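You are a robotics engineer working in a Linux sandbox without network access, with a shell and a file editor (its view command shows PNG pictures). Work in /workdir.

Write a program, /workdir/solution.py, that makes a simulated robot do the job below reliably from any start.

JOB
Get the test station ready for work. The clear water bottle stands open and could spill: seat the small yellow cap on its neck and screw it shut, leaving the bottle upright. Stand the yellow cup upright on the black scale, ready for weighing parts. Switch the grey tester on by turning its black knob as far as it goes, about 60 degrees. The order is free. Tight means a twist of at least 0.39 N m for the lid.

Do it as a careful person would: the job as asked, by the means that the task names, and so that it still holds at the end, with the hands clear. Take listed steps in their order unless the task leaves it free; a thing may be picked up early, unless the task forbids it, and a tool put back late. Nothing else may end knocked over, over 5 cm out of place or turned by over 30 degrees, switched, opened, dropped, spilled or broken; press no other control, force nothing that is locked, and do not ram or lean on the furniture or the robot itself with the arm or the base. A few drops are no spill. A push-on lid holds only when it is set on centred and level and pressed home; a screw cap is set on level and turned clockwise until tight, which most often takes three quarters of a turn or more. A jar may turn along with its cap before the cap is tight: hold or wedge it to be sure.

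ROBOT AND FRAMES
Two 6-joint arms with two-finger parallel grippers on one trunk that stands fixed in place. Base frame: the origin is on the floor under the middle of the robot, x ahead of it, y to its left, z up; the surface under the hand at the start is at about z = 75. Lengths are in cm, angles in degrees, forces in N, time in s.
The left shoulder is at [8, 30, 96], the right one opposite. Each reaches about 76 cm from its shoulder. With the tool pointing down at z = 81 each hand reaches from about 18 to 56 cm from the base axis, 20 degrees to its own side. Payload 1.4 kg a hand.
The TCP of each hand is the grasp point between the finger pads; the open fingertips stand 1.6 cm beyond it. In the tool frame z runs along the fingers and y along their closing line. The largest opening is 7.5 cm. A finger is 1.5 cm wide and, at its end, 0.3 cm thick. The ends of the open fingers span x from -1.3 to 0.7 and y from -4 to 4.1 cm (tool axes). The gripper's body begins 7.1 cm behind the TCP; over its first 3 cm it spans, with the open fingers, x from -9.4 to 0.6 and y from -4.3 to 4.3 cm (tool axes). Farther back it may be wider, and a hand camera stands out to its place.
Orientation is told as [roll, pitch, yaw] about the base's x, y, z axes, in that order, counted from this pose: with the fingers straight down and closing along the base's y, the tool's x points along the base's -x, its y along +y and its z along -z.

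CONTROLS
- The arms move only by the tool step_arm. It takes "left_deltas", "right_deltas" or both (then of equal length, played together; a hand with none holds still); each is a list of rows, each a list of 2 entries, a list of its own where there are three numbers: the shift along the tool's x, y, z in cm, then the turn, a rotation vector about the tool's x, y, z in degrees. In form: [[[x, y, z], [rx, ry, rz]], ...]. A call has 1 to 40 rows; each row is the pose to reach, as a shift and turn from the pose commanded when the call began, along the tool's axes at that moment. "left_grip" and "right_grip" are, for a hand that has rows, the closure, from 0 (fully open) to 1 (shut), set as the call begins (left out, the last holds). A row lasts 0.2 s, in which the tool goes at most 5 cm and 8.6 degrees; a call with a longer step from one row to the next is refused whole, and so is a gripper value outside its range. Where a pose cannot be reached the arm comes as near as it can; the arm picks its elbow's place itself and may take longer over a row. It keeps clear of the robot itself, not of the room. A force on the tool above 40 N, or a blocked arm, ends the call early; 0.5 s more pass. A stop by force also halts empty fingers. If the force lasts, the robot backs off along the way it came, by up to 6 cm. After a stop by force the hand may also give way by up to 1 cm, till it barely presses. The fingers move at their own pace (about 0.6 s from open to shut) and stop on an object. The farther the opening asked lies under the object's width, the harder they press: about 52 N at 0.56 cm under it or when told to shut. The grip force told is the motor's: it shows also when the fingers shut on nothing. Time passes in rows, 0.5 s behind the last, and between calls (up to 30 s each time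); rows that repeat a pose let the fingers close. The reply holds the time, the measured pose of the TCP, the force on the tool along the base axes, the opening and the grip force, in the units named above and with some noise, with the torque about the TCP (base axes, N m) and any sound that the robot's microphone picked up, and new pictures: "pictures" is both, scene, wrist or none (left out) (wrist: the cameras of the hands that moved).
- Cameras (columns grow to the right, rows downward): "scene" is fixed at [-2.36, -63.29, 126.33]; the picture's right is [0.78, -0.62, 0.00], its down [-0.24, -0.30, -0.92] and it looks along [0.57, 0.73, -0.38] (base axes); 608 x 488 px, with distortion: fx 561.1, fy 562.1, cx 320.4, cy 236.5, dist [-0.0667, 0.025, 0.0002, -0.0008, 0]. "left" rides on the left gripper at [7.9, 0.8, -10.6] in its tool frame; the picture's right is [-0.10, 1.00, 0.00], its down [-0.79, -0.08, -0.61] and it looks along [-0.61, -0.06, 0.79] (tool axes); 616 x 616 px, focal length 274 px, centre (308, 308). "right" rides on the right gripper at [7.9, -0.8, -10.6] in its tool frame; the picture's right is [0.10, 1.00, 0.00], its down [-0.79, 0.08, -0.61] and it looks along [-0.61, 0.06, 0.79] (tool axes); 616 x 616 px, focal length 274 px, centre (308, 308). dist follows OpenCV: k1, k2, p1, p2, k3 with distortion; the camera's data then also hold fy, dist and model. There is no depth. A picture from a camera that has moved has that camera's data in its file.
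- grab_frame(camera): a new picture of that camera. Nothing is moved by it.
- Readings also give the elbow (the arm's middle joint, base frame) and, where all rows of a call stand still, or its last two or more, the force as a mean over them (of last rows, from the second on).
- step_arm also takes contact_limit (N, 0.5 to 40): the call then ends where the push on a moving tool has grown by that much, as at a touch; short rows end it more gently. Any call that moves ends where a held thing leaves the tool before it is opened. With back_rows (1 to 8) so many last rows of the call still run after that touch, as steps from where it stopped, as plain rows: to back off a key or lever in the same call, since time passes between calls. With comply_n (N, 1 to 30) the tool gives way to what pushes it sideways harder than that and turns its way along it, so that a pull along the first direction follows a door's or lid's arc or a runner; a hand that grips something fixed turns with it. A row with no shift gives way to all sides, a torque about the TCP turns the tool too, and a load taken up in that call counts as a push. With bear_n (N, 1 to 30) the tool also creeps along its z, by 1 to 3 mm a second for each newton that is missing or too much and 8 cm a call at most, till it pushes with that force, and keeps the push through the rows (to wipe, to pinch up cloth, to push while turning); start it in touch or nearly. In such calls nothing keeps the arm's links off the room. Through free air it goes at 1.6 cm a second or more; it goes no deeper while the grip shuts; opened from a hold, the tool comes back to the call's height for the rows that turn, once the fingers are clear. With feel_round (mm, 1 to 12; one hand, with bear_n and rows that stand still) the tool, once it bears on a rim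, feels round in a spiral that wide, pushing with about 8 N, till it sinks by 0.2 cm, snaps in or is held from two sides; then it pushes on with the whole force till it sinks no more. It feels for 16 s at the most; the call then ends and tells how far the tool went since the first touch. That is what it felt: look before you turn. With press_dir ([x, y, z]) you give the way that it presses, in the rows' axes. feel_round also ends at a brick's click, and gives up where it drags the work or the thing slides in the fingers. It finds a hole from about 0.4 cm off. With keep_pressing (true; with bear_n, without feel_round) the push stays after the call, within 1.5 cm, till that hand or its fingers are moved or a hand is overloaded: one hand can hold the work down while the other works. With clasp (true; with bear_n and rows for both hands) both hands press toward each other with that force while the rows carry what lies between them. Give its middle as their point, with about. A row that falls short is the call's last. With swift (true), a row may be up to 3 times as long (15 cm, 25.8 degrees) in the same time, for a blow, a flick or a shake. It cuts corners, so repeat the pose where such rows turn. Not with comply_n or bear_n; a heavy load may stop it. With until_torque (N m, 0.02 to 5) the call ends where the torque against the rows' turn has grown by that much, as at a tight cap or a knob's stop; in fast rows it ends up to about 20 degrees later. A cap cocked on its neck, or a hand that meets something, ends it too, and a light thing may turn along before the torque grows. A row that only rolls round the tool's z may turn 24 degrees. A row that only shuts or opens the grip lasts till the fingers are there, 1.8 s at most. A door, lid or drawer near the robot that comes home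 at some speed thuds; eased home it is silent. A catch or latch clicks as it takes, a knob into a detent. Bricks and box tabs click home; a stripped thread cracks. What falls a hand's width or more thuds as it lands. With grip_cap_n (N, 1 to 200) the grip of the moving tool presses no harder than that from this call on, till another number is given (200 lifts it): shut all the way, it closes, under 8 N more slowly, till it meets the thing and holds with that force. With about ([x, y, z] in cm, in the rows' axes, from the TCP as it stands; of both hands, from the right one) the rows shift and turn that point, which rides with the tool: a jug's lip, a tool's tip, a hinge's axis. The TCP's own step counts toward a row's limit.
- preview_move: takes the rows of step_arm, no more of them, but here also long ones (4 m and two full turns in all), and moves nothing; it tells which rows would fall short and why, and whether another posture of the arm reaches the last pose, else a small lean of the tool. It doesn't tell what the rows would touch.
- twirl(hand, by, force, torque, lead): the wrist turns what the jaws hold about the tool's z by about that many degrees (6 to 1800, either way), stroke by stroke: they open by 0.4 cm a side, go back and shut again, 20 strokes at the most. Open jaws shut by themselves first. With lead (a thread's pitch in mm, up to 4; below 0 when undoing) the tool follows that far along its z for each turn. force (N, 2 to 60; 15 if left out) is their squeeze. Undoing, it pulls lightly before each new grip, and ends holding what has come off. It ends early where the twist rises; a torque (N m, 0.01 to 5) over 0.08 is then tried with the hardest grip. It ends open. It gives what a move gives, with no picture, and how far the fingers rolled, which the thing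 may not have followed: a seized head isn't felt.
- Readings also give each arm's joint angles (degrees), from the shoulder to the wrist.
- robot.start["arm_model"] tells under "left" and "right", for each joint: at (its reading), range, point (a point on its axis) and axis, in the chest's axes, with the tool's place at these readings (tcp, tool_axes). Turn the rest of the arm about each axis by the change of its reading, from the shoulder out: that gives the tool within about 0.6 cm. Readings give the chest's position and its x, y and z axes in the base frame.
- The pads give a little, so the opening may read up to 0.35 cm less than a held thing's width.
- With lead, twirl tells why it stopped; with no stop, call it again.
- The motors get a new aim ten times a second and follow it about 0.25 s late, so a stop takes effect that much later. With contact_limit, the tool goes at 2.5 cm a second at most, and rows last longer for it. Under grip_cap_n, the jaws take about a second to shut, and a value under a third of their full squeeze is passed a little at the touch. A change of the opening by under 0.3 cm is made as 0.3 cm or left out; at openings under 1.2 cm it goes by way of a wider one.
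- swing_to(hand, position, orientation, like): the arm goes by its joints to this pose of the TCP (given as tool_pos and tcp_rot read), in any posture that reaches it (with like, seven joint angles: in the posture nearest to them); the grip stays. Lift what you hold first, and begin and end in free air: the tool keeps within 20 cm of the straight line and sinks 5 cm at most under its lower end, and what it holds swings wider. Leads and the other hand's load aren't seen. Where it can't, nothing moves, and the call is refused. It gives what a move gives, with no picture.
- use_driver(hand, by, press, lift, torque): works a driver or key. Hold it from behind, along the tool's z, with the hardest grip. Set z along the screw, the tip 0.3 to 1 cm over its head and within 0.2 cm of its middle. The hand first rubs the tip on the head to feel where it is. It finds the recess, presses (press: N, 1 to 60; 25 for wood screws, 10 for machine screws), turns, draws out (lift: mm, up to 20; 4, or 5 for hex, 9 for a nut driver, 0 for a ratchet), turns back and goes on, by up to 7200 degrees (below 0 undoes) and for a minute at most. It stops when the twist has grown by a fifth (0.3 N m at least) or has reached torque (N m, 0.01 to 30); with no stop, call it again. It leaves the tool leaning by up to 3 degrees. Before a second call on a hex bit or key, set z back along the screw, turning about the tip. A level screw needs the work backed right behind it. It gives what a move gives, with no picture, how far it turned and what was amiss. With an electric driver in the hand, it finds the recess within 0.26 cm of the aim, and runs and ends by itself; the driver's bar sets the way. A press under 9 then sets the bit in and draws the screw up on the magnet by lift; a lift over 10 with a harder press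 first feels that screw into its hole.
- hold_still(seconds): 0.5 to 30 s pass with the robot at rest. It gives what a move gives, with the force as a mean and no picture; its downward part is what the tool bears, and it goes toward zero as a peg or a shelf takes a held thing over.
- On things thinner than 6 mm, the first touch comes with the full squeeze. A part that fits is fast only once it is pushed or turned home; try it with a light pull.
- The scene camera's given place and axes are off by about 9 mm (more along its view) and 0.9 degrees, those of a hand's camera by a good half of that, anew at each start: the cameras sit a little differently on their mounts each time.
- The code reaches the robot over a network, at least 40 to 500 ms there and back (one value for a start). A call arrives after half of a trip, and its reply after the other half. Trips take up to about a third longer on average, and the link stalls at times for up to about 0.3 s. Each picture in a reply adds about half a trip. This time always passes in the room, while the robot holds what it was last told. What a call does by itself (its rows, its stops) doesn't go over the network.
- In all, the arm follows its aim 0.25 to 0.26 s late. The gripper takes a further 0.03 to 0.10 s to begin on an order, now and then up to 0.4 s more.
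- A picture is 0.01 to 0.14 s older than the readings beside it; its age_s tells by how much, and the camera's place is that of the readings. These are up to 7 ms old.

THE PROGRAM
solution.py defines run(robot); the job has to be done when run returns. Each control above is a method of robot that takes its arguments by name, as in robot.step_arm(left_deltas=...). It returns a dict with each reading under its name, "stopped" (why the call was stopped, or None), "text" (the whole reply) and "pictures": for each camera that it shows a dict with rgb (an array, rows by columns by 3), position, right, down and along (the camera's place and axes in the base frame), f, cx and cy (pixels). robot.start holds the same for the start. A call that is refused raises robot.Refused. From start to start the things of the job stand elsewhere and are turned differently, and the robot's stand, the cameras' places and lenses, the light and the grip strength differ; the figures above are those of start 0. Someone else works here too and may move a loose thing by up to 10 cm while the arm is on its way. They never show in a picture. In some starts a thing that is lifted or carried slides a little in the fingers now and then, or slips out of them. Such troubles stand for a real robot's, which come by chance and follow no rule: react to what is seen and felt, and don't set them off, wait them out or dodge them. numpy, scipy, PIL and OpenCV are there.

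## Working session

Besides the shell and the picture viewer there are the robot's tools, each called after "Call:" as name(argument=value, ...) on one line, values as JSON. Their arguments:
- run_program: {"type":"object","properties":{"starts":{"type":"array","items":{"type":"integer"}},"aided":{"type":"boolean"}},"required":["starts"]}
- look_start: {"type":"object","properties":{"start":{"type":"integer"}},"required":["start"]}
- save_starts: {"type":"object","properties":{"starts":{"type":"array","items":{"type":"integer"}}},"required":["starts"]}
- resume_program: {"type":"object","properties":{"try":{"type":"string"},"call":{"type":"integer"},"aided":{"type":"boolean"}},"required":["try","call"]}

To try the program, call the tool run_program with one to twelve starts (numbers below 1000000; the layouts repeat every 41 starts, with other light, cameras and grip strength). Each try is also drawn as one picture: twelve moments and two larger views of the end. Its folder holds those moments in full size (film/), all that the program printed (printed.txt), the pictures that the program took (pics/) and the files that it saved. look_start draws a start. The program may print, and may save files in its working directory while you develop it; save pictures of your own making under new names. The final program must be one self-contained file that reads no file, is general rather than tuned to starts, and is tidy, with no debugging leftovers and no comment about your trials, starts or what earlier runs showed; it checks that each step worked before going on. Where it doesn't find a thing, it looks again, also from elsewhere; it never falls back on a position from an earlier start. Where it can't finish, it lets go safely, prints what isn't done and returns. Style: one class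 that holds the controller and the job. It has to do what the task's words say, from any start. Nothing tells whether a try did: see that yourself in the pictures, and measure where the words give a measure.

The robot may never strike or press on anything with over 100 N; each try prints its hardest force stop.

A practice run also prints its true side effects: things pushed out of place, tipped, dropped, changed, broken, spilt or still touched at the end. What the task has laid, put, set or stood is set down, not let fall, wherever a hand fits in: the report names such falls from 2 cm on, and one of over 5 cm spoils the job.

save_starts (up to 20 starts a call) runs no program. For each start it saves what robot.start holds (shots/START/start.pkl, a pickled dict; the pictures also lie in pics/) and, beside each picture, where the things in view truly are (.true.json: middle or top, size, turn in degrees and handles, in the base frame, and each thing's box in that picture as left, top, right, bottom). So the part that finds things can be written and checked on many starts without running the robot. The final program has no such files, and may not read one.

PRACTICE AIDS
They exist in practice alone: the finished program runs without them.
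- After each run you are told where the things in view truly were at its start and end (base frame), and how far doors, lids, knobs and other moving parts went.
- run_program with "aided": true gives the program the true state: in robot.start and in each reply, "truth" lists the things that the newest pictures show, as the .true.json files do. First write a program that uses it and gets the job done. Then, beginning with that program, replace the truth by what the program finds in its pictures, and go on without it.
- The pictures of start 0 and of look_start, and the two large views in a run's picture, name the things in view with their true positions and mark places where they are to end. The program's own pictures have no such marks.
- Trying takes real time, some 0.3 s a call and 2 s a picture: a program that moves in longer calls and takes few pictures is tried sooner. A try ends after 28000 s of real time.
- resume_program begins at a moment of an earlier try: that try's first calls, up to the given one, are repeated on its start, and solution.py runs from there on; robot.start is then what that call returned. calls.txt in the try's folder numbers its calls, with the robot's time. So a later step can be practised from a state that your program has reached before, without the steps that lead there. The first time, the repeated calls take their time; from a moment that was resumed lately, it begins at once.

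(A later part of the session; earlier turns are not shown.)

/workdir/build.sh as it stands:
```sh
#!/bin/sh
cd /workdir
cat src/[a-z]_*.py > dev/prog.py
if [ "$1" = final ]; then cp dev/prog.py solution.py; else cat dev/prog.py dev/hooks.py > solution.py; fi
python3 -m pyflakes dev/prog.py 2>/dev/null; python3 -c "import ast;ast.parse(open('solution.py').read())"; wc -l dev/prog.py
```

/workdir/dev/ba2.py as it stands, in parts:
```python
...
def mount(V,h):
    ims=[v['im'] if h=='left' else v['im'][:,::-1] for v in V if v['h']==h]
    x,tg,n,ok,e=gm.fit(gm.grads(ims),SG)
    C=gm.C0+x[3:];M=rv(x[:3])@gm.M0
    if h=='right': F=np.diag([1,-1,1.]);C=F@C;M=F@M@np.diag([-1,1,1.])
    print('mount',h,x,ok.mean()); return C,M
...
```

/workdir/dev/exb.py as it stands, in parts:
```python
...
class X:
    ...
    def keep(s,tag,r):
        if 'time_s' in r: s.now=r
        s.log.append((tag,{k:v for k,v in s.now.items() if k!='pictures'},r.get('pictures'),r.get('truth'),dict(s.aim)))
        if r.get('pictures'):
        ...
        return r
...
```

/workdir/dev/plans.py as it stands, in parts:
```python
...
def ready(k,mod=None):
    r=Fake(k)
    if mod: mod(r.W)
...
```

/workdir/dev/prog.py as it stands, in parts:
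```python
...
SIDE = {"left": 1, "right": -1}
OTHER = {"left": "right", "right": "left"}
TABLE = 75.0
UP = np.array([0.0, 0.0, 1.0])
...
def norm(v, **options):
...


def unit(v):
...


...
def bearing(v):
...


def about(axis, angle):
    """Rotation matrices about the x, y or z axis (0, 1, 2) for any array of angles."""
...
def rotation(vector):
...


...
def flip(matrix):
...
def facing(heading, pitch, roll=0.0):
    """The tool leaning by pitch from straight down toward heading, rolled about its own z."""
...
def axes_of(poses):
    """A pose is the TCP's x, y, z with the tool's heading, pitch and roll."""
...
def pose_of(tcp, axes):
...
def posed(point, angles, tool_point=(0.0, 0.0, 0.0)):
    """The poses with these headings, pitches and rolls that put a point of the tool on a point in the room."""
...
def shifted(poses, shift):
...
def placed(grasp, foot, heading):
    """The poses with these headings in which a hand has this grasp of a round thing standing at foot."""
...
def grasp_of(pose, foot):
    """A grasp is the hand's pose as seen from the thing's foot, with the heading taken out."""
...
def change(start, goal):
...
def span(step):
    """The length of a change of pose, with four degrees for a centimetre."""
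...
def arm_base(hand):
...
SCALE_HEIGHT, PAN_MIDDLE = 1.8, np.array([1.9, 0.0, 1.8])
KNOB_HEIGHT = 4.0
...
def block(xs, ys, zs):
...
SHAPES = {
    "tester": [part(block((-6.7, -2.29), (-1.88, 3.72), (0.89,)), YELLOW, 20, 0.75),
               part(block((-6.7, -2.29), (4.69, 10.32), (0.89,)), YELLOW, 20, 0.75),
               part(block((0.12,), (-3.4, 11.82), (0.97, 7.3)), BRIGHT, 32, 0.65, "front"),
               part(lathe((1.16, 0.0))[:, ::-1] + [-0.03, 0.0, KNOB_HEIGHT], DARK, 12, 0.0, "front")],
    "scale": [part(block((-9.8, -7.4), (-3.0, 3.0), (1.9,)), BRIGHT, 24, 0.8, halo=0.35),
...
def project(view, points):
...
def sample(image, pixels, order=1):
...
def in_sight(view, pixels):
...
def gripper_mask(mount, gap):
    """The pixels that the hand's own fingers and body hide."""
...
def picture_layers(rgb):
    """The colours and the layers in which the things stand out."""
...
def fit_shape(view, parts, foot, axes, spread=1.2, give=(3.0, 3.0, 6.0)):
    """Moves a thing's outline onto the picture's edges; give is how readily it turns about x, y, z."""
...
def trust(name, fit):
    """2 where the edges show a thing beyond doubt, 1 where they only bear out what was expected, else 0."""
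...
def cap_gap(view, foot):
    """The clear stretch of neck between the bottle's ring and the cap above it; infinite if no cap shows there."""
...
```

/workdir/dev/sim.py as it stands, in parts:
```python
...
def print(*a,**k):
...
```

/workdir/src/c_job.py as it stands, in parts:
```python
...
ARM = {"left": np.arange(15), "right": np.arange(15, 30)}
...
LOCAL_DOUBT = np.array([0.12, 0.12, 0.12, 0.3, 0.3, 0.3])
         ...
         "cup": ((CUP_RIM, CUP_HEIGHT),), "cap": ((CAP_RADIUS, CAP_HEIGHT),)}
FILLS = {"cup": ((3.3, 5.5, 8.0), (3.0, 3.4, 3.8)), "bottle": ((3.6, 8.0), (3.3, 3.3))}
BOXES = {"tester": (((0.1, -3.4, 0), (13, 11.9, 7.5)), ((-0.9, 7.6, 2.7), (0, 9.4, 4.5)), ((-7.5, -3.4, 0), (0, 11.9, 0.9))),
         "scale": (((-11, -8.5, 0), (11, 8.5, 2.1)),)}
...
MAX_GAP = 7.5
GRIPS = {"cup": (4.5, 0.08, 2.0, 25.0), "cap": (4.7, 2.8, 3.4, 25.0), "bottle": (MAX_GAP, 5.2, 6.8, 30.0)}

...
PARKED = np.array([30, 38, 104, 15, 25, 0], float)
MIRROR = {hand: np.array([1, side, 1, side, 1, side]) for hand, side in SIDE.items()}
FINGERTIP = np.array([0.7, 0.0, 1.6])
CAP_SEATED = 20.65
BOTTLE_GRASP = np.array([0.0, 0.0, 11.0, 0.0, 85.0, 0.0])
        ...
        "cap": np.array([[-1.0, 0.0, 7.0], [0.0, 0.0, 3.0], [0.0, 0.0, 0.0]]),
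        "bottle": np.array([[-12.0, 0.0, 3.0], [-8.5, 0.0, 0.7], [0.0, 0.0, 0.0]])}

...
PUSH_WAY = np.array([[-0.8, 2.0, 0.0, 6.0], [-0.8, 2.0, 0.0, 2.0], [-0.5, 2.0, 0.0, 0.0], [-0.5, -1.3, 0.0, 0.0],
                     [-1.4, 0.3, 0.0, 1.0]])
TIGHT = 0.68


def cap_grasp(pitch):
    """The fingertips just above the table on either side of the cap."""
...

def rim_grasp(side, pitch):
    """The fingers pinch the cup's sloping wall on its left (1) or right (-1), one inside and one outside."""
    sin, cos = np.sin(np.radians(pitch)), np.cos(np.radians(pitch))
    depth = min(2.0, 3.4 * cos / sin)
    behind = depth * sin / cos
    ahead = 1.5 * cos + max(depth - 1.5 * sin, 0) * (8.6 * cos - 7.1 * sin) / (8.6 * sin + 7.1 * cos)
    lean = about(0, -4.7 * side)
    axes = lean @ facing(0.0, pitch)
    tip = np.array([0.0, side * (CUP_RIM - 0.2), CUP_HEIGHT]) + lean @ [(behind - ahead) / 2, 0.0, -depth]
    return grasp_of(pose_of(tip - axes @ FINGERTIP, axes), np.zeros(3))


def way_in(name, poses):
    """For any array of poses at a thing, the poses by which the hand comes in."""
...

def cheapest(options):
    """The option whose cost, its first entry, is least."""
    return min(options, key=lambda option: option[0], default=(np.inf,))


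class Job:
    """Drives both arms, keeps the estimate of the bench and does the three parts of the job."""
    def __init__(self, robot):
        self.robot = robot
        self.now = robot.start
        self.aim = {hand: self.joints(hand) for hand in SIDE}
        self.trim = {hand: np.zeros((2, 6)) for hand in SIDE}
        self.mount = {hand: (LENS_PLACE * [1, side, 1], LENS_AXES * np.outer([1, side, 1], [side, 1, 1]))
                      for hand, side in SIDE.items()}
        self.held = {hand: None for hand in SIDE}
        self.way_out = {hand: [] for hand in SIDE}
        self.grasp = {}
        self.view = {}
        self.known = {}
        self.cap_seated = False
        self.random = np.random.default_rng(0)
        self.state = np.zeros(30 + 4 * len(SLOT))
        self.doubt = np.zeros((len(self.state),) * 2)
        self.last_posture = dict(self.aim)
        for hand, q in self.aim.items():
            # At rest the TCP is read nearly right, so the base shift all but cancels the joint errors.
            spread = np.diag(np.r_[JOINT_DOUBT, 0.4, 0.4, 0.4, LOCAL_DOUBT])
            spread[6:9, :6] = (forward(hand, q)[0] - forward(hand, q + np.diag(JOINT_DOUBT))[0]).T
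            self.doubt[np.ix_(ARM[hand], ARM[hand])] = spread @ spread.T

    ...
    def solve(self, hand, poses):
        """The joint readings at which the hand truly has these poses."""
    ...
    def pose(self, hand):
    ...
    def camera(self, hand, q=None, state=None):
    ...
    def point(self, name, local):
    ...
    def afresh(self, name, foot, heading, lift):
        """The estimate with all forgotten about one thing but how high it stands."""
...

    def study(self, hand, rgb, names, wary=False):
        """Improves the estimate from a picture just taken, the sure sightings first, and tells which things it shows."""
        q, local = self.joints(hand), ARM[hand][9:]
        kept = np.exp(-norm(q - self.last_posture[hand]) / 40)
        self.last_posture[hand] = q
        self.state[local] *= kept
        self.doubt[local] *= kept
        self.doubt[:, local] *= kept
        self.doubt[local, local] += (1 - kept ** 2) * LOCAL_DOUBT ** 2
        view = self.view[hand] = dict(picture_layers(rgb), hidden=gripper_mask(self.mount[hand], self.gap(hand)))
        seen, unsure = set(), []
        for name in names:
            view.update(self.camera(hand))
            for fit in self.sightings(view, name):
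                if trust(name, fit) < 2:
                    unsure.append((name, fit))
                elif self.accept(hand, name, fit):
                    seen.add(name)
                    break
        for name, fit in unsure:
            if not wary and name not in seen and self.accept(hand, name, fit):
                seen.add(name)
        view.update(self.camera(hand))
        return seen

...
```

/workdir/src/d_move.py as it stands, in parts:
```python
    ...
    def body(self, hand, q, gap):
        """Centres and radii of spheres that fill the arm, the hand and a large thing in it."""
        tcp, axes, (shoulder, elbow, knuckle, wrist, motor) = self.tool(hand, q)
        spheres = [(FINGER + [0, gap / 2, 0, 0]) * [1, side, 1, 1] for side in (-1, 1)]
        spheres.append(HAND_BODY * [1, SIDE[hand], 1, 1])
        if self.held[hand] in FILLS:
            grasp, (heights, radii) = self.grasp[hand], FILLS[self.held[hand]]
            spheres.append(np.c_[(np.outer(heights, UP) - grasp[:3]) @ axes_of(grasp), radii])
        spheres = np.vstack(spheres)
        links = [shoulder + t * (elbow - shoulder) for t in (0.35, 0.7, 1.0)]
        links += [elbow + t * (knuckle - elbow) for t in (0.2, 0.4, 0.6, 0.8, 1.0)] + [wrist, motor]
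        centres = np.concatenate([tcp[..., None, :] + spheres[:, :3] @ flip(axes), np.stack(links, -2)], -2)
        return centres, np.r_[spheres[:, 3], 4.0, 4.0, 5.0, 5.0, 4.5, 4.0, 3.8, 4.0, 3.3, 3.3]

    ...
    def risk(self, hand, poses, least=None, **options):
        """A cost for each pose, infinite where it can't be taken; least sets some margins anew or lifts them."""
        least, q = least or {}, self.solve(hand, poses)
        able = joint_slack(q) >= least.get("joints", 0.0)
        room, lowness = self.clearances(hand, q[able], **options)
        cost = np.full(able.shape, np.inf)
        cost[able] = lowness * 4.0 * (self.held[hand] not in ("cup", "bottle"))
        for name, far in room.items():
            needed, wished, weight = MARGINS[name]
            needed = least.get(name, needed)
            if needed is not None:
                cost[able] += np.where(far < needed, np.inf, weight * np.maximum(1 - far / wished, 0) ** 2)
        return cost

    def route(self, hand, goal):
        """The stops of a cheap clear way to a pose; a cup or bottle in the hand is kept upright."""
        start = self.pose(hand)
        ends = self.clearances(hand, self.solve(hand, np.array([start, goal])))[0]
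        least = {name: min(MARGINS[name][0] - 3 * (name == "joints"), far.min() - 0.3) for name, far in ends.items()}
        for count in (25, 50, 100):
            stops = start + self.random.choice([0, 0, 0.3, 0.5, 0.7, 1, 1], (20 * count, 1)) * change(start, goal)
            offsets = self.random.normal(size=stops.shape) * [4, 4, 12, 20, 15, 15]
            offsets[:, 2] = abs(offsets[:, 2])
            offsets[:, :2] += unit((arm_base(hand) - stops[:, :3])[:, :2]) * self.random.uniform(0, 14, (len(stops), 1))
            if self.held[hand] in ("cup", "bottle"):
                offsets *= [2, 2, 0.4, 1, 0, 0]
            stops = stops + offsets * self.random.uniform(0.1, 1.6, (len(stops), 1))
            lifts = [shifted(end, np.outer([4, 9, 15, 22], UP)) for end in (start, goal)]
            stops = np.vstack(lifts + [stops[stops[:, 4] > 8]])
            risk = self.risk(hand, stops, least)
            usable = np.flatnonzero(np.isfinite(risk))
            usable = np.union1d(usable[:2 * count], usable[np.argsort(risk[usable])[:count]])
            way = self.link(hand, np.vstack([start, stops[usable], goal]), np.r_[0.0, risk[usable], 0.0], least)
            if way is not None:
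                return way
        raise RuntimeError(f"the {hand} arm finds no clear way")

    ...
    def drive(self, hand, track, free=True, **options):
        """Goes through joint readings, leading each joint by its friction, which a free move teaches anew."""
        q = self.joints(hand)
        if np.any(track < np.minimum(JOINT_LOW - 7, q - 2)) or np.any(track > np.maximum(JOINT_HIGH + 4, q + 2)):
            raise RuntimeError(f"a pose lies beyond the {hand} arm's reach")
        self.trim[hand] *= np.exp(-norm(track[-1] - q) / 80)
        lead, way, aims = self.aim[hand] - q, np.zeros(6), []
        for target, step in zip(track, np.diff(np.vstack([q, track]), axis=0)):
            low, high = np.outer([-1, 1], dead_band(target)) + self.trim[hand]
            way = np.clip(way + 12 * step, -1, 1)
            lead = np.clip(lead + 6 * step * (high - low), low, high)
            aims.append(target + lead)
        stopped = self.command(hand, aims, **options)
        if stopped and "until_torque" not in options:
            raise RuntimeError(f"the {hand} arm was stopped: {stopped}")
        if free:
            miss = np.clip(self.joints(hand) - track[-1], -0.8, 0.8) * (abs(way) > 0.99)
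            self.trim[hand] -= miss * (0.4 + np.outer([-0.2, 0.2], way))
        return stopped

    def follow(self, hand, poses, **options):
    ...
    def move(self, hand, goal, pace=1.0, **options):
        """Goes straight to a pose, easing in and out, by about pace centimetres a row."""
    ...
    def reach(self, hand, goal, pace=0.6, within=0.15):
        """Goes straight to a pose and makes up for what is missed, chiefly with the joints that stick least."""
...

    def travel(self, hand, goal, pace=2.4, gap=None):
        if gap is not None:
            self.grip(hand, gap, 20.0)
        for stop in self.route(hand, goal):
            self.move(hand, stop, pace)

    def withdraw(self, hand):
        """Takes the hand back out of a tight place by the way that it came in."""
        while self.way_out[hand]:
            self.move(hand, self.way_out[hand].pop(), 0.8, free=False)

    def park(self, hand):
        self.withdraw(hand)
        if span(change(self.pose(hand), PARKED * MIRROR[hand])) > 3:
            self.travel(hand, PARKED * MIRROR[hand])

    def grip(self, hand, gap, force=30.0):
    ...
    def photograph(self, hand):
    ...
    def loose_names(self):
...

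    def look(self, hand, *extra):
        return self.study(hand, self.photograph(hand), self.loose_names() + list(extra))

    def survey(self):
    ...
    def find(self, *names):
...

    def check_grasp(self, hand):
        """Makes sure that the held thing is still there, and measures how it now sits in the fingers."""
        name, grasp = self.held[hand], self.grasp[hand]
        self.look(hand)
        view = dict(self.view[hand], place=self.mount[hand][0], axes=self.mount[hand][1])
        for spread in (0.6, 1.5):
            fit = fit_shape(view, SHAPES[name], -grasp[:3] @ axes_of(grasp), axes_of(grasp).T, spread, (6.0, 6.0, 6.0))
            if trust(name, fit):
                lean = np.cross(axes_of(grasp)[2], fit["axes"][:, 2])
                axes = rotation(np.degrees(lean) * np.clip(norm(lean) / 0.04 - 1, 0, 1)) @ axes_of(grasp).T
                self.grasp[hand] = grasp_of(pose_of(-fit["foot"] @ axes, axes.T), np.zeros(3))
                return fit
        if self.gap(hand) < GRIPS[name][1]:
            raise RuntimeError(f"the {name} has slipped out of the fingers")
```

```bash
cd /workdir && cat > src/e_steps.py <<'EOF'

    # Taking and putting down

    def hand_with(self, name):
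        return next((hand for hand in SIDE if self.held[hand] == name), None)

    def best_heading(self, hand, name, grasp, feet, **options):
        """For each foot, the cost and the heading of the best way in to a thing standing there."""
        feet = np.reshape(feet, (-1, 1, 3))
        radial = bearing(feet - arm_base(hand))
        headings = radial + np.arange(-90, 91, 3.0 if name == "cap" else 6.0)
        least = {name: None, "moved " + name: None, "scale": -1.0 if self.held[hand] else 0.3, "bottle": 0.4}
        cost = self.risk(hand, way_in(name, placed(grasp, feet, headings)), least, gap=GRIPS[name][0], **options)
        cost = cost.mean(-1) + ((headings - radial) / 60) ** 2
        return cost.min(1), headings[np.arange(len(feet)), cost.argmin(1)]

    def take(self, hand, name, grasp, heading):
        """Comes in to a thing, looking at it from each stop of the way, and shuts the fingers on it."""
        self.grip(hand, GRIPS[name][0])
        for k, go in enumerate((self.travel, self.reach)):
            go(hand, way_in(name, placed(grasp, self.foot(name), heading))[k])
            self.sight(hand, name)
        self.way_out[hand] = [self.pose(hand)]
        self.reach(hand, placed(grasp, self.foot(name), heading))
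        self.grasp[hand], self.held[hand] = grasp_of(self.pose(hand), self.foot(name)), name
        self.squeeze(hand)

    def squeeze(self, hand):
        name = self.held[hand]
        _, thinnest, widest, force = GRIPS[name]
        self.grip(hand, 2.5 if name == "neck" else 0.0, force)
        if not thinnest < self.gap(hand) < widest:
            self.cap_seated &= name != "neck"
            raise RuntimeError(f"the fingers have missed the {name}")

    def lift(self, hand):
        self.way_out[hand], self.lifted[hand] = [], True
        self.move(hand, shifted(self.pose(hand), 4.2 * UP), 0.5)
        self.check_grasp(hand)

    def let_go(self, hand):
        name, self.held[hand], self.lifted[hand] = self.held[hand], None, False
        self.grip(hand, GRIPS[name][0])
        self.way_out[hand] = [way_in(name, self.pose(hand))[1]]
        self.withdraw(hand)

    def put_down(self, hand, spots, extra=0.0):
        """Sets the held thing on the best of these spots, each with its extra cost."""
        name = self.held[hand]
        for _ in range(2):
            cost, headings = self.best_heading(hand, name, self.grasp[hand], spots)
            spot, heading = chosen(zip(cost + extra, spots, headings), f"the {name} can't be set down as it is held")
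            self.travel(hand, placed(self.grasp[hand], spot + 2.4 * UP, heading), 1.2)
            self.check_grasp(hand)
        down = placed(self.grasp[hand], spot, heading)
        self.reach(hand, shifted(down, 0.8 * UP), within=0.25)
        self.move(hand, shifted(down, -0.8 * UP), 0.2, free=False)
        self.state, self.doubt = self.afresh(name, spot, 0.0, spot[2] - TABLE)
        self.let_go(hand)
        self.sight(hand, name)

    # The tester

    def push_poses(self, end, angles, lever=1.0):
        """Poses by which the shut fingertips push the knob's upper (1) or lower (-1) end clockwise."""
        corner = 0.7 * abs(facing(angles[..., 0], angles[..., 1], angles[..., 2])[..., None, :, 0])
        points = (PUSH_WAY[:, :3] + corner * [-1, 1, 0]) * [1, end, 1] + (KNOB_HEIGHT + end * lever) * UP
        tips = np.outer(PUSH_WAY[:, 3] + FINGERTIP[2], UP)
        return posed(self.point("tester", points), (angles + [self.heading("tester"), 0, 0])[..., None, :], tips)

    def push_plans(self):
        """The fingers push with their edge, coming from the front, or with their end, coming from the side."""
        around = block(np.arange(-20, 21, 5.0), np.arange(-15, 21, 5.0), np.arange(-20, 21, 10.0))
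        for hand, end, (usual, extra) in itertools.product(SIDE, (-1, 1), (((22, 65, 85), 0.0), ((68, 62, -85), 3.0))):
            angles = (around + usual) * [-end, 1, -end]
            cost = self.risk(hand, self.push_poses(end, angles), {"tester": 0.1}, gap=0.0, other=()).mean(-1)
            cost += extra + (norm(around) / 20) ** 2
            yield cost.min(), hand, end, angles[cost.argmin()]

    def knob_view(self, hand, near):
        """A pose at or close to the given one from which the camera has the knob's face before it."""
        knob = self.point("tester", KNOB_HEIGHT * UP)
        angles = block(np.arange(-50, 51, 10.0) + self.heading("tester"), (45, 55, 65), np.arange(-90, 91, 30.0))
        poses = np.vstack([near] + [posed(knob, angles, (2.0, 0.0, far)) for far in (7.0, 11.0)])
        sight = unit(knob - self.camera(hand, self.solve(hand, poses))["place"]) @ about(2, self.heading("tester"))
        cost = self.risk(hand, poses) + np.sqrt(span(change(near, poses))) + 100 * np.maximum(0.75 - sight[:, 0], 0)
        return poses[cost.argmin()]

    def knob_angle(self, hand):
        """How far the knob's white pointer stands from OFF in the last picture."""
        angles = np.arange(-20.0, 81.0)
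        turns = about(0, angles - 30)
        stripe = block((-1.72,), (-0.26, 0.0, 0.26), np.linspace(0.4, 1.05, 6))
        tail = block((-1.72,), (-0.15, 0.0, 0.15), np.linspace(-1.0, 0.0, 6))
        shifts = block((0.0,), *[np.linspace(-0.12, 0.12, 5)] * 2)
        points = np.vstack([stripe, tail]) @ flip(turns) + (shifts + KNOB_HEIGHT * UP)[:, None, None]
        pixels = project(self.view[hand], self.point("tester", points))
        level = sample(self.view[hand]["grey"], pixels).reshape(len(shifts), len(angles), 6, 6).mean(-1)
        score = level[..., 1] - level[..., [0, 2]].mean(-1) / 2 - level[..., 3:].mean(-1) / 2
        score = (score * (1 - norm(shifts)[:, None])).max(0) * in_sight(self.view[hand], pixels[12]).all(-1)
        return angles[score.argmax()] if score.max() > 15 else np.nan

    def knob_is_on(self, hand, near):
        self.travel(hand, self.knob_view(hand, near))
        self.sight(hand, "tester")
        return self.knob_angle(hand) > 52

    def push_knob(self, hand, end, angles, lever):
        for k, go in enumerate((self.travel, self.reach)):
            go(hand, self.push_poses(end, angles, lever)[k])
            self.look(hand)
        way = self.push_poses(end, angles, lever)
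        self.way_out[hand] = [way[0], way[4]]
        self.reach(hand, way[2])
        self.move(hand, way[3], 0.3, free=False)
        self.withdraw(hand)

    def switch_on(self):
        self.find("bottle", "tester")
        hand, end, angles = chosen(self.push_plans(), "no arm reaches the knob")
        self.park(OTHER[hand])
        self.grip(hand, 0.0, 20.0)
        levers = [1.0, 0.85, 1.15, 0.7]
        while not self.knob_is_on(hand, self.push_poses(end, angles)[0]):
            if not levers:
                raise RuntimeError("the knob does not go to its stop")
            self.push_knob(hand, end, angles, levers.pop(0))

    # The cup

    def cup_on_pan(self):
        return norm(self.foot("cup") - self.point("scale", PAN_MIDDLE)) < 4.3 and self.foot("cup")[2] > TABLE + 1

    def pan_spots(self, hand):
        """Places on the pan from its middle toward the arm, with what each costs."""
        middle, short = self.point("scale", PAN_MIDDLE), np.arange(0, 3.6, 0.5)
        return middle + np.outer(short, unit((arm_base(hand) - middle) * [1, 1, 0])), 2.0 * short

    def cup_plans(self):
        for hand, side, pitch in itertools.product(SIDE, (-1, 1), (25, 35, 45, 55, 62, 68, 74)):
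            grasp, (spots, extra) = rim_grasp(side, pitch), self.pan_spots(hand)
            cost, heading = self.best_heading(hand, "cup", grasp, np.vstack([self.foot("cup"), spots]), other=())
            yield cost[0] + min(cost[1:] + extra) + ((pitch - 35) / 25) ** 2, hand, grasp, heading[0]

    def weigh_cup(self):
        self.find("bottle", "scale", "cup")
        hand = self.hand_with("cup")
        if not hand:
            if self.cup_on_pan():
                return
            hand, grasp, heading = chosen(self.cup_plans(), "no arm can take the cup to the scale")
            self.park(OTHER[hand])
            self.take(hand, "cup", grasp, heading)
            self.lift(hand)
        self.put_down(hand, *self.pan_spots(hand))
        if not self.cup_on_pan():
            raise RuntimeError("the cup does not stand on the pan")

    # The bottle

    def holds(self, hand):
        """Costs and headings, the best first, at which a hand can hold the bottle."""
        turns = np.arange(-72, 73, 6.0)
        headings = bearing(self.foot("bottle") - arm_base(hand)) + turns
        poses = way_in("bottle", placed(BOTTLE_GRASP, self.foot("bottle"), headings))
        least = {"bottle": None, "moved bottle": None, "cap": None}
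        cost = self.risk(hand, poses, least, gap=MAX_GAP, other=()).mean(-1) + (turns / 40) ** 2
        return [(cost[k], headings[k]) for k in np.argsort(cost) if np.isfinite(cost[k])]

    def twist_plans(self, hand, pitch):
        """Headings for the hand that holds the bottle, and the first and last one of this hand's strokes."""
        headings = bearing(self.foot("bottle") - arm_base(hand)) + np.arange(100, -101, -5.0)
        poses = way_in("neck", placed(neck_grasp(pitch), self.foot("bottle"), headings))
        for extra, hold in self.holds(OTHER[hand])[:7:2]:
            other = self.solve(OTHER[hand], placed(BOTTLE_GRASP, self.foot("bottle"), hold)), MAX_GAP
            least = {"bottle": None, "moved bottle": None, "cap": None}
            cost = self.risk(hand, poses, least, gap=GRIPS["neck"][0], other=other).mean(-1)
            cost += extra + ((pitch - 42) / 8) ** 2
            yield min((cost[i:i + n].mean() + (15 - n) ** 2 / 8, hand, pitch, hold, headings[i], headings[i + n - 1])
                      for n in range(7, 15) for i in range(len(headings) - n))

    def cap_plans(self):
        for hand, pitch in itertools.product(SIDE, CAP_PITCHES):
            cost, heading = self.best_heading(hand, "cap", cap_grasp(pitch), self.foot("cap"), other=())
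            twist = min(self.twist_plans(hand, pitch), default=[np.inf])
            yield cost[0] + twist[0], hand, cap_grasp(pitch), heading[0]

    def fetch_cap(self):
        self.find("cap")
        hand, grasp, heading = chosen(self.cap_plans(), "no arm can take the cap to the bottle")
        self.park(OTHER[hand])
        self.take(hand, "cap", grasp, heading)
        self.lift(hand)

    def on_neck(self, hand, heading, lift=0.0):
        """The poses with these headings in which the hand holds the cap that far above its seat."""
        height = CAP_SEATED * (self.held[hand] == "cap") + lift
        return placed(self.grasp[hand], self.foot("neck") + height * UP, heading)

    def neck_gap(self, hand):
        return cap_gap(self.frame(hand, self.photograph(hand)), self.foot("neck"))

    def seat_cap(self, hand, heading):
        """Lowers the cap on the neck, aiming anew at each stop, and slides it on the rim till it is seen to sink on."""
        self.way_out[hand] = [self.on_neck(hand, heading, 4.0)]
        for lift in (4.0, 1.8, 1.8):
            self.reach(hand, self.on_neck(hand, heading, lift))
            self.sight(hand, "neck")
            self.check_grasp(hand, anew=False)
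        self.reach(hand, self.on_neck(hand, heading, 1.0), 0.3, 0.12)
        for ahead in (-0.3, -0.9, 0.3, 0.8, -1.4):
            slide = about(2, heading) @ [ahead, 0.0, 0.0]
            self.move(hand, shifted(self.on_neck(hand, heading, -0.5), slide), 0.25, free=False)
            if self.neck_gap(hand) < SEATED_GAP:
                return
        raise RuntimeError("the cap does not sink on the neck")

    def stroke(self, hand, first, last, lift, pace=5.0, **options):
        headings = np.linspace(first, last, int(abs(last - first) / pace) + 2)
        return self.follow(hand, self.on_neck(hand, headings, lift), **options)

    def twist(self, hand):
        """The twist between cap and bottle, as both arms feel it."""
        return (self.now[hand + "_torque"][2] - self.now[OTHER[hand] + "_torque"][2]) / 2

    def turn_cap(self, hand, first, last):
        """Makes one stroke, in small steps once the cap resists, and tells whether the twist got well over what is asked."""
        if not self.stroke(hand, first, last, -0.5, free=False, until_torque=0.6) and self.twist(hand) < 0.45:
            return False
        twists = []
        for heading in np.arange(self.pose(hand)[3], last - 4, -3.0)[:12]:
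            self.stroke(hand, heading, heading - 3, -0.4, free=False)
            twists.append(self.twist(hand))
            if twists[-1] > TIGHT or len(twists) > 3 and min(twists[-4:]) > TIGHT - 0.13:
                self.move(hand, self.on_neck(hand, self.pose(hand)[3] + 1, -0.2), free=False)
                return True
        return False

    def tighten(self, hand, pitch, first, last):
        """Turns the cap stroke by stroke till it is both felt and seen to be home."""
        for _ in range(14):
            tight = self.turn_cap(hand, first, last)
            gap = self.neck_gap(hand)
            if self.held[hand] == "cap" and gap > SEATED_GAP:
                raise RuntimeError("the cap has not caught the thread")
            self.held[hand], self.lifted[hand], self.cap_seated = "neck", False, True
            self.known.pop("cap", None)
            if tight and gap < HOME_GAP:
                return
            self.grasp[hand] = neck_grasp(pitch)
            self.grip(hand, GRIPS["neck"][0])
            self.stroke(hand, self.pose(hand)[3], first, 0.0, pace=7.0)
            self.squeeze(hand)
        raise RuntimeError("the cap does not get tight")

    def close_bottle(self):
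        self.find("bottle")
        if not self.cap_seated and not self.hand_with("cap"):
            self.fetch_cap()
        hand = self.hand_with("cap")
        choices = [(hand, self.grasp[hand][4])] if hand else itertools.product(SIDE, CAP_PITCHES)
        plans = (plan for choice in choices for plan in self.twist_plans(*choice))
        hand, pitch, hold, first, last = chosen(plans, "the bottle is not within reach of both arms")
        self.park(OTHER[hand])
        self.travel(hand, way_in("neck", placed(neck_grasp(pitch), self.foot("bottle"), first))[0])
        self.sight(hand, "bottle")
        self.take(OTHER[hand], "bottle", BOTTLE_GRASP, hold)
        self.state, self.doubt = self.afresh("neck", self.foot("bottle"), 0.0, 0.0)
        self.known["neck"] = 0.0
        if self.cap_seated:
            self.take(hand, "neck", neck_grasp(pitch), first)
        else:
            self.seat_cap(hand, first)
        self.tighten(hand, pitch, first, last)
        self.let_go(hand)
        self.let_go(OTHER[hand])
        self.sight(OTHER[hand], "bottle")

    # The whole job

    def free_hands(self, keep=None):
        """Takes the hands out of tight places and sets down or lets go of all but the thing to keep."""
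        for hand in sorted(SIDE, key=lambda h: self.held[h] == "bottle"):
            if self.held[hand] and not self.lifted[hand]:
                self.let_go(hand)
            self.withdraw(hand)
        for hand, name in self.held.items():
            if name and name != keep:
                self.put_down(hand, self.foot(name)[None])

    def attempt(self, step, *arguments):
        try:
            step(*arguments)
        except (RuntimeError, self.robot.Refused) as trouble:
            print(f"Trouble: {trouble}.")
            return False
        return True

    def work(self):
        self.attempt(self.survey)
        for name in self.loose_names():
            self.attempt(self.find, name)
        left = {"tester": (self.switch_on, "the tester is not on"), "cup": (self.weigh_cup, "the cup is not on the scale"),
                "cap": (self.close_bottle, "the bottle is not shut")}
        for name in [*left for _ in range(3)] * 2 if False else [name for _ in range(2) for name in left for _ in range(4)]:
            if name in left and self.attempt(self.free_hands, name) and self.attempt(left[name][0]):
                del left[name]
        self.attempt(self.free_hands)
        for hand in SIDE:
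            self.attempt(self.park, hand)
        print("Not done: " + "; ".join(lack for _, lack in left.values()) + "." if left else "The test station is ready.")


def run(robot):
    Job(robot).work()
EOF
python3 - <<'EOF'
import re
def sub(f,a,b,n=1):
    s=open(f).read(); assert s.count(a)>=1,(f,a); open(f,'w').write(s.replace(a,b))
e='/workdir/src/e_steps.py';c='/workdir/src/c_job.py';d='/workdir/src/d_move.py'
sub(e,"for name in [*left for _ in range(3)] * 2 if False else [name for _ in range(2) for name in left for _ in range(4)]:","for _, name, _ in itertools.product(range(2), left, range(4)):")
sub(c,'''FILLS = {"cup": ((3.3, 5.5, 8.0), (3.0, 3.4, 3.8)), "bottle": ((3.6, 8.0), (3.3, 3.3))}\n''','''CUP_FILL = np.array([[3.3, 3.0], [5.5, 3.4], [8.0, 3.8]])\n''')
sub(c,'''GRIPS = {"cup": (4.5, 0.08, 2.0, 25.0), "cap": (4.7, 2.8, 3.4, 25.0), "bottle": (MAX_GAP, 5.2, 6.8, 30.0)}''',
'''GRIPS = {"cup": (4.5, 0.08, 2.0, 25.0), "cap": (4.7, 2.8, 3.4, 25.0), "neck": (4.5, 2.8, 3.4, 50.0),
         "bottle": (MAX_GAP, 5.2, 6.8, 42.0)}''')
sub(c,'''        "bottle": np.array([[-12.0''','''        "neck": np.array([[0.0, 0.0, 5.1], [0.0, 0.0, 4.0], [0.0, 0.0, 0.0]]),
        "bottle": np.array([[-12.0''')
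sub(c,'''TIGHT = 0.68\n''','''TIGHT = 0.68\nSEATED_GAP, HOME_GAP = 0.8, 0.34\nCAP_PITCHES = (18, 30, 42, 48, 52)\n''')
sub(c,'''def rim_grasp(''','''def neck_grasp(pitch):
    """The fingers on either side of the seated cap, reaching down past its edge."""
    return shifted(cap_grasp(pitch), (CAP_SEATED - 1.1) * UP)


def rim_grasp(''')
sub(c,'''def cheapest(options):
    """The option whose cost, its first entry, is least."""
    return min(options, key=lambda option: option[0], default=(np.inf,))
''','''def chosen(plans, complaint):
    """The rest of the plan whose cost, its first entry, is least."""
    cost, *plan = min(plans, key=lambda plan: plan[0], default=[np.inf])
    if np.isinf(cost):
        raise RuntimeError(complaint)
    return plan
''')
sub(c,'''        self.way_out = {''','''        self.lifted = {hand: False for hand in SIDE}
        self.way_out = {''')
sub(c,'''    def study(self, hand''','''    def frame(self, hand, rgb):
        """A picture just taken, with the camera's place and the pixels that the hand hides."""
        return dict(picture_layers(rgb), hidden=gripper_mask(self.mount[hand], self.gap(hand)), **self.camera(hand))

    def study(self, hand''')
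sub(c,'''dict(picture_layers(rgb), hidden=gripper_mask(self.mount[hand], self.gap(hand)))
        seen''','''self.frame(hand, rgb)
        seen''')
sub(d,'''        if self.held[hand] in FILLS:
            grasp, (heights, radii) = self.grasp[hand], FILLS[self.held[hand]]
''','''        if self.held[hand] == "cup":
            grasp, (heights, radii) = self.grasp[hand], CUP_FILL.T
''')
sub(d,"the arm, the hand and a large thing in it","the arm, the hand and a cup in it")
sub(d,'''(self.held[hand] not in ("cup", "bottle"))''','''(self.held[hand] != "cup")''')
sub(d,"a cup or bottle in the hand","a cup in the hand")
sub(d,'''if self.held[hand] in ("cup", "bottle"):''','''if self.held[hand] == "cup":''')
sub(d,'''    def travel(self, hand, goal, pace=2.4, gap=None):
        if gap is not None:
            self.grip(hand, gap, 20.0)
        for stop in self.route(hand, goal):
            self.move(hand, stop, pace)
''','''    def travel(self, hand, goal, pace=2.4, within=0.5):
        if span(change(self.pose(hand), goal)) > within:
            for stop in self.route(hand, goal):
                self.move(hand, stop, pace)
''')
sub(d,'''        while self.way_out[hand]:
            self.move(hand, self.way_out[hand].pop(), 0.8, free=False)
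''','''        if self.way_out[hand]:
            # After a touch, the play in the joints may lie the other way.
            self.doubt[ARM[hand][9:], ARM[hand][9:]] += LOCAL_DOUBT ** 2
        while self.way_out[hand]:
            self.move(hand, self.way_out[hand].pop(), 0.8, free=False)
''')
sub(d,'''        if span(change(self.pose(hand), PARKED * MIRROR[hand])) > 3:
            self.travel(hand, PARKED * MIRROR[hand])
''','''        self.travel(hand, PARKED * MIRROR[hand], within=3.0)
''')
sub(d,'''        if stopped and "until_torque" not in options:''','''        if stopped and not ("until_torque" in options and "torque" in stopped):''')
sub(d,'''    def look(self, hand, *extra):
        return self.study(hand, self.photograph(hand), self.loose_names() + list(extra))
''','''    def look(self, hand):
        names = ["neck"] if self.held[OTHER[hand]] == "bottle" else []
        return self.study(hand, self.photograph(hand), self.loose_names() + names)
''')
s=open(d).read()
i=s.index('    def check_grasp')
s=s[:i]+'''    def check_grasp(self, hand, anew=True):
        """Makes sure that the held thing is still there, and measures how it now sits in the fingers."""
        name, grasp = self.held[hand], self.grasp[hand]
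        if anew:
            self.look(hand)
        view = dict(self.view[hand], place=self.mount[hand][0], axes=self.mount[hand][1])
        foot = -grasp[:3] @ axes_of(grasp)
        for spread in (0.6, 1.5):
            fit = fit_shape(view, SHAPES[name], foot, axes_of(grasp).T, spread, (6.0, 6.0, 6.0))
            if trust(name, fit):
                # The fingers hide the cap's sides, so the picture doesn't tell how far off it is.
                blind = unit(foot - view["place"]) * (name == "cap")
                foot = fit["foot"] - blind * (blind @ (fit["foot"] - foot))
                lean = np.cross(axes_of(grasp)[2], fit["axes"][:, 2])
                axes = rotation(np.degrees(lean) * np.clip(norm(lean) / 0.04 - 1, 0, 1)) @ axes_of(grasp).T
                self.grasp[hand] = grasp_of(pose_of(-foot @ axes, axes.T), np.zeros(3))
                return fit
        if self.gap(hand) < GRIPS[name][1]:
            self.state, self.doubt = self.afresh(name, self.pose(hand), 0.0, 0.0)
            self.held[hand], self.lifted[hand] = None, False
            del self.known[name]
            raise RuntimeError(f"the {name} has slipped out of the fingers")
'''
open(d,'w').write(s)
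EOF
grep -h "torque" runs/0*/log.txt | grep -v TEXT | grep -o "gap [0-9.]* .*" | cut -d' ' -f3- | sort | uniq -c | sort -rn | head -5; grep -h TEXT runs/02[0-3]/log.txt | cut -c1-200 | sed 's/TEXT [0-9]*//' | sort | uniq -c | sort -rn | head; ./build.sh
```

```text
      1 30.3 stopped in row 3 (left hand): the torque grew by the amount asked; the commanded pose is now the measured one
1348 dev/prog.pygrep: runs/02[0-3]/log.txt: No such file or directory
```

```bash
cd /workdir && ls runs; for f in runs/*/log.txt; do grep -H "go .* gap [0-9.]* [a-z]" $f | sed 's/:.* gap [0-9.]* / /' ; done | cut -c1-220 | sort | uniq -c | head -20
```

```text
002_start1
005_start0
006_start10
007_start19
007_start2
008_start2
009_start2
010_start2
011_start2
012_start2
013_start2
014_start2
015_start2
016_start2
017_start2
018_start101
018_start104
018_start106
018_start108
018_start111
018_start115
018_start116
018_start117
019_start43
020_start43
021_start205
021_start221
021_start231
021_start233
022_start205
022_start233
023_start205
023_start221
023_start231
023_start233
024_start205
025_start205
      1 runs/023_start231/log.txt stopped in row 14 (left hand): the held thing left the tool; the commanded pose is now the measured one
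      1 runs/023_start231/log.txt stopped in row 15 (left hand): the held thing left the tool; the commanded pose is now the measured one
```

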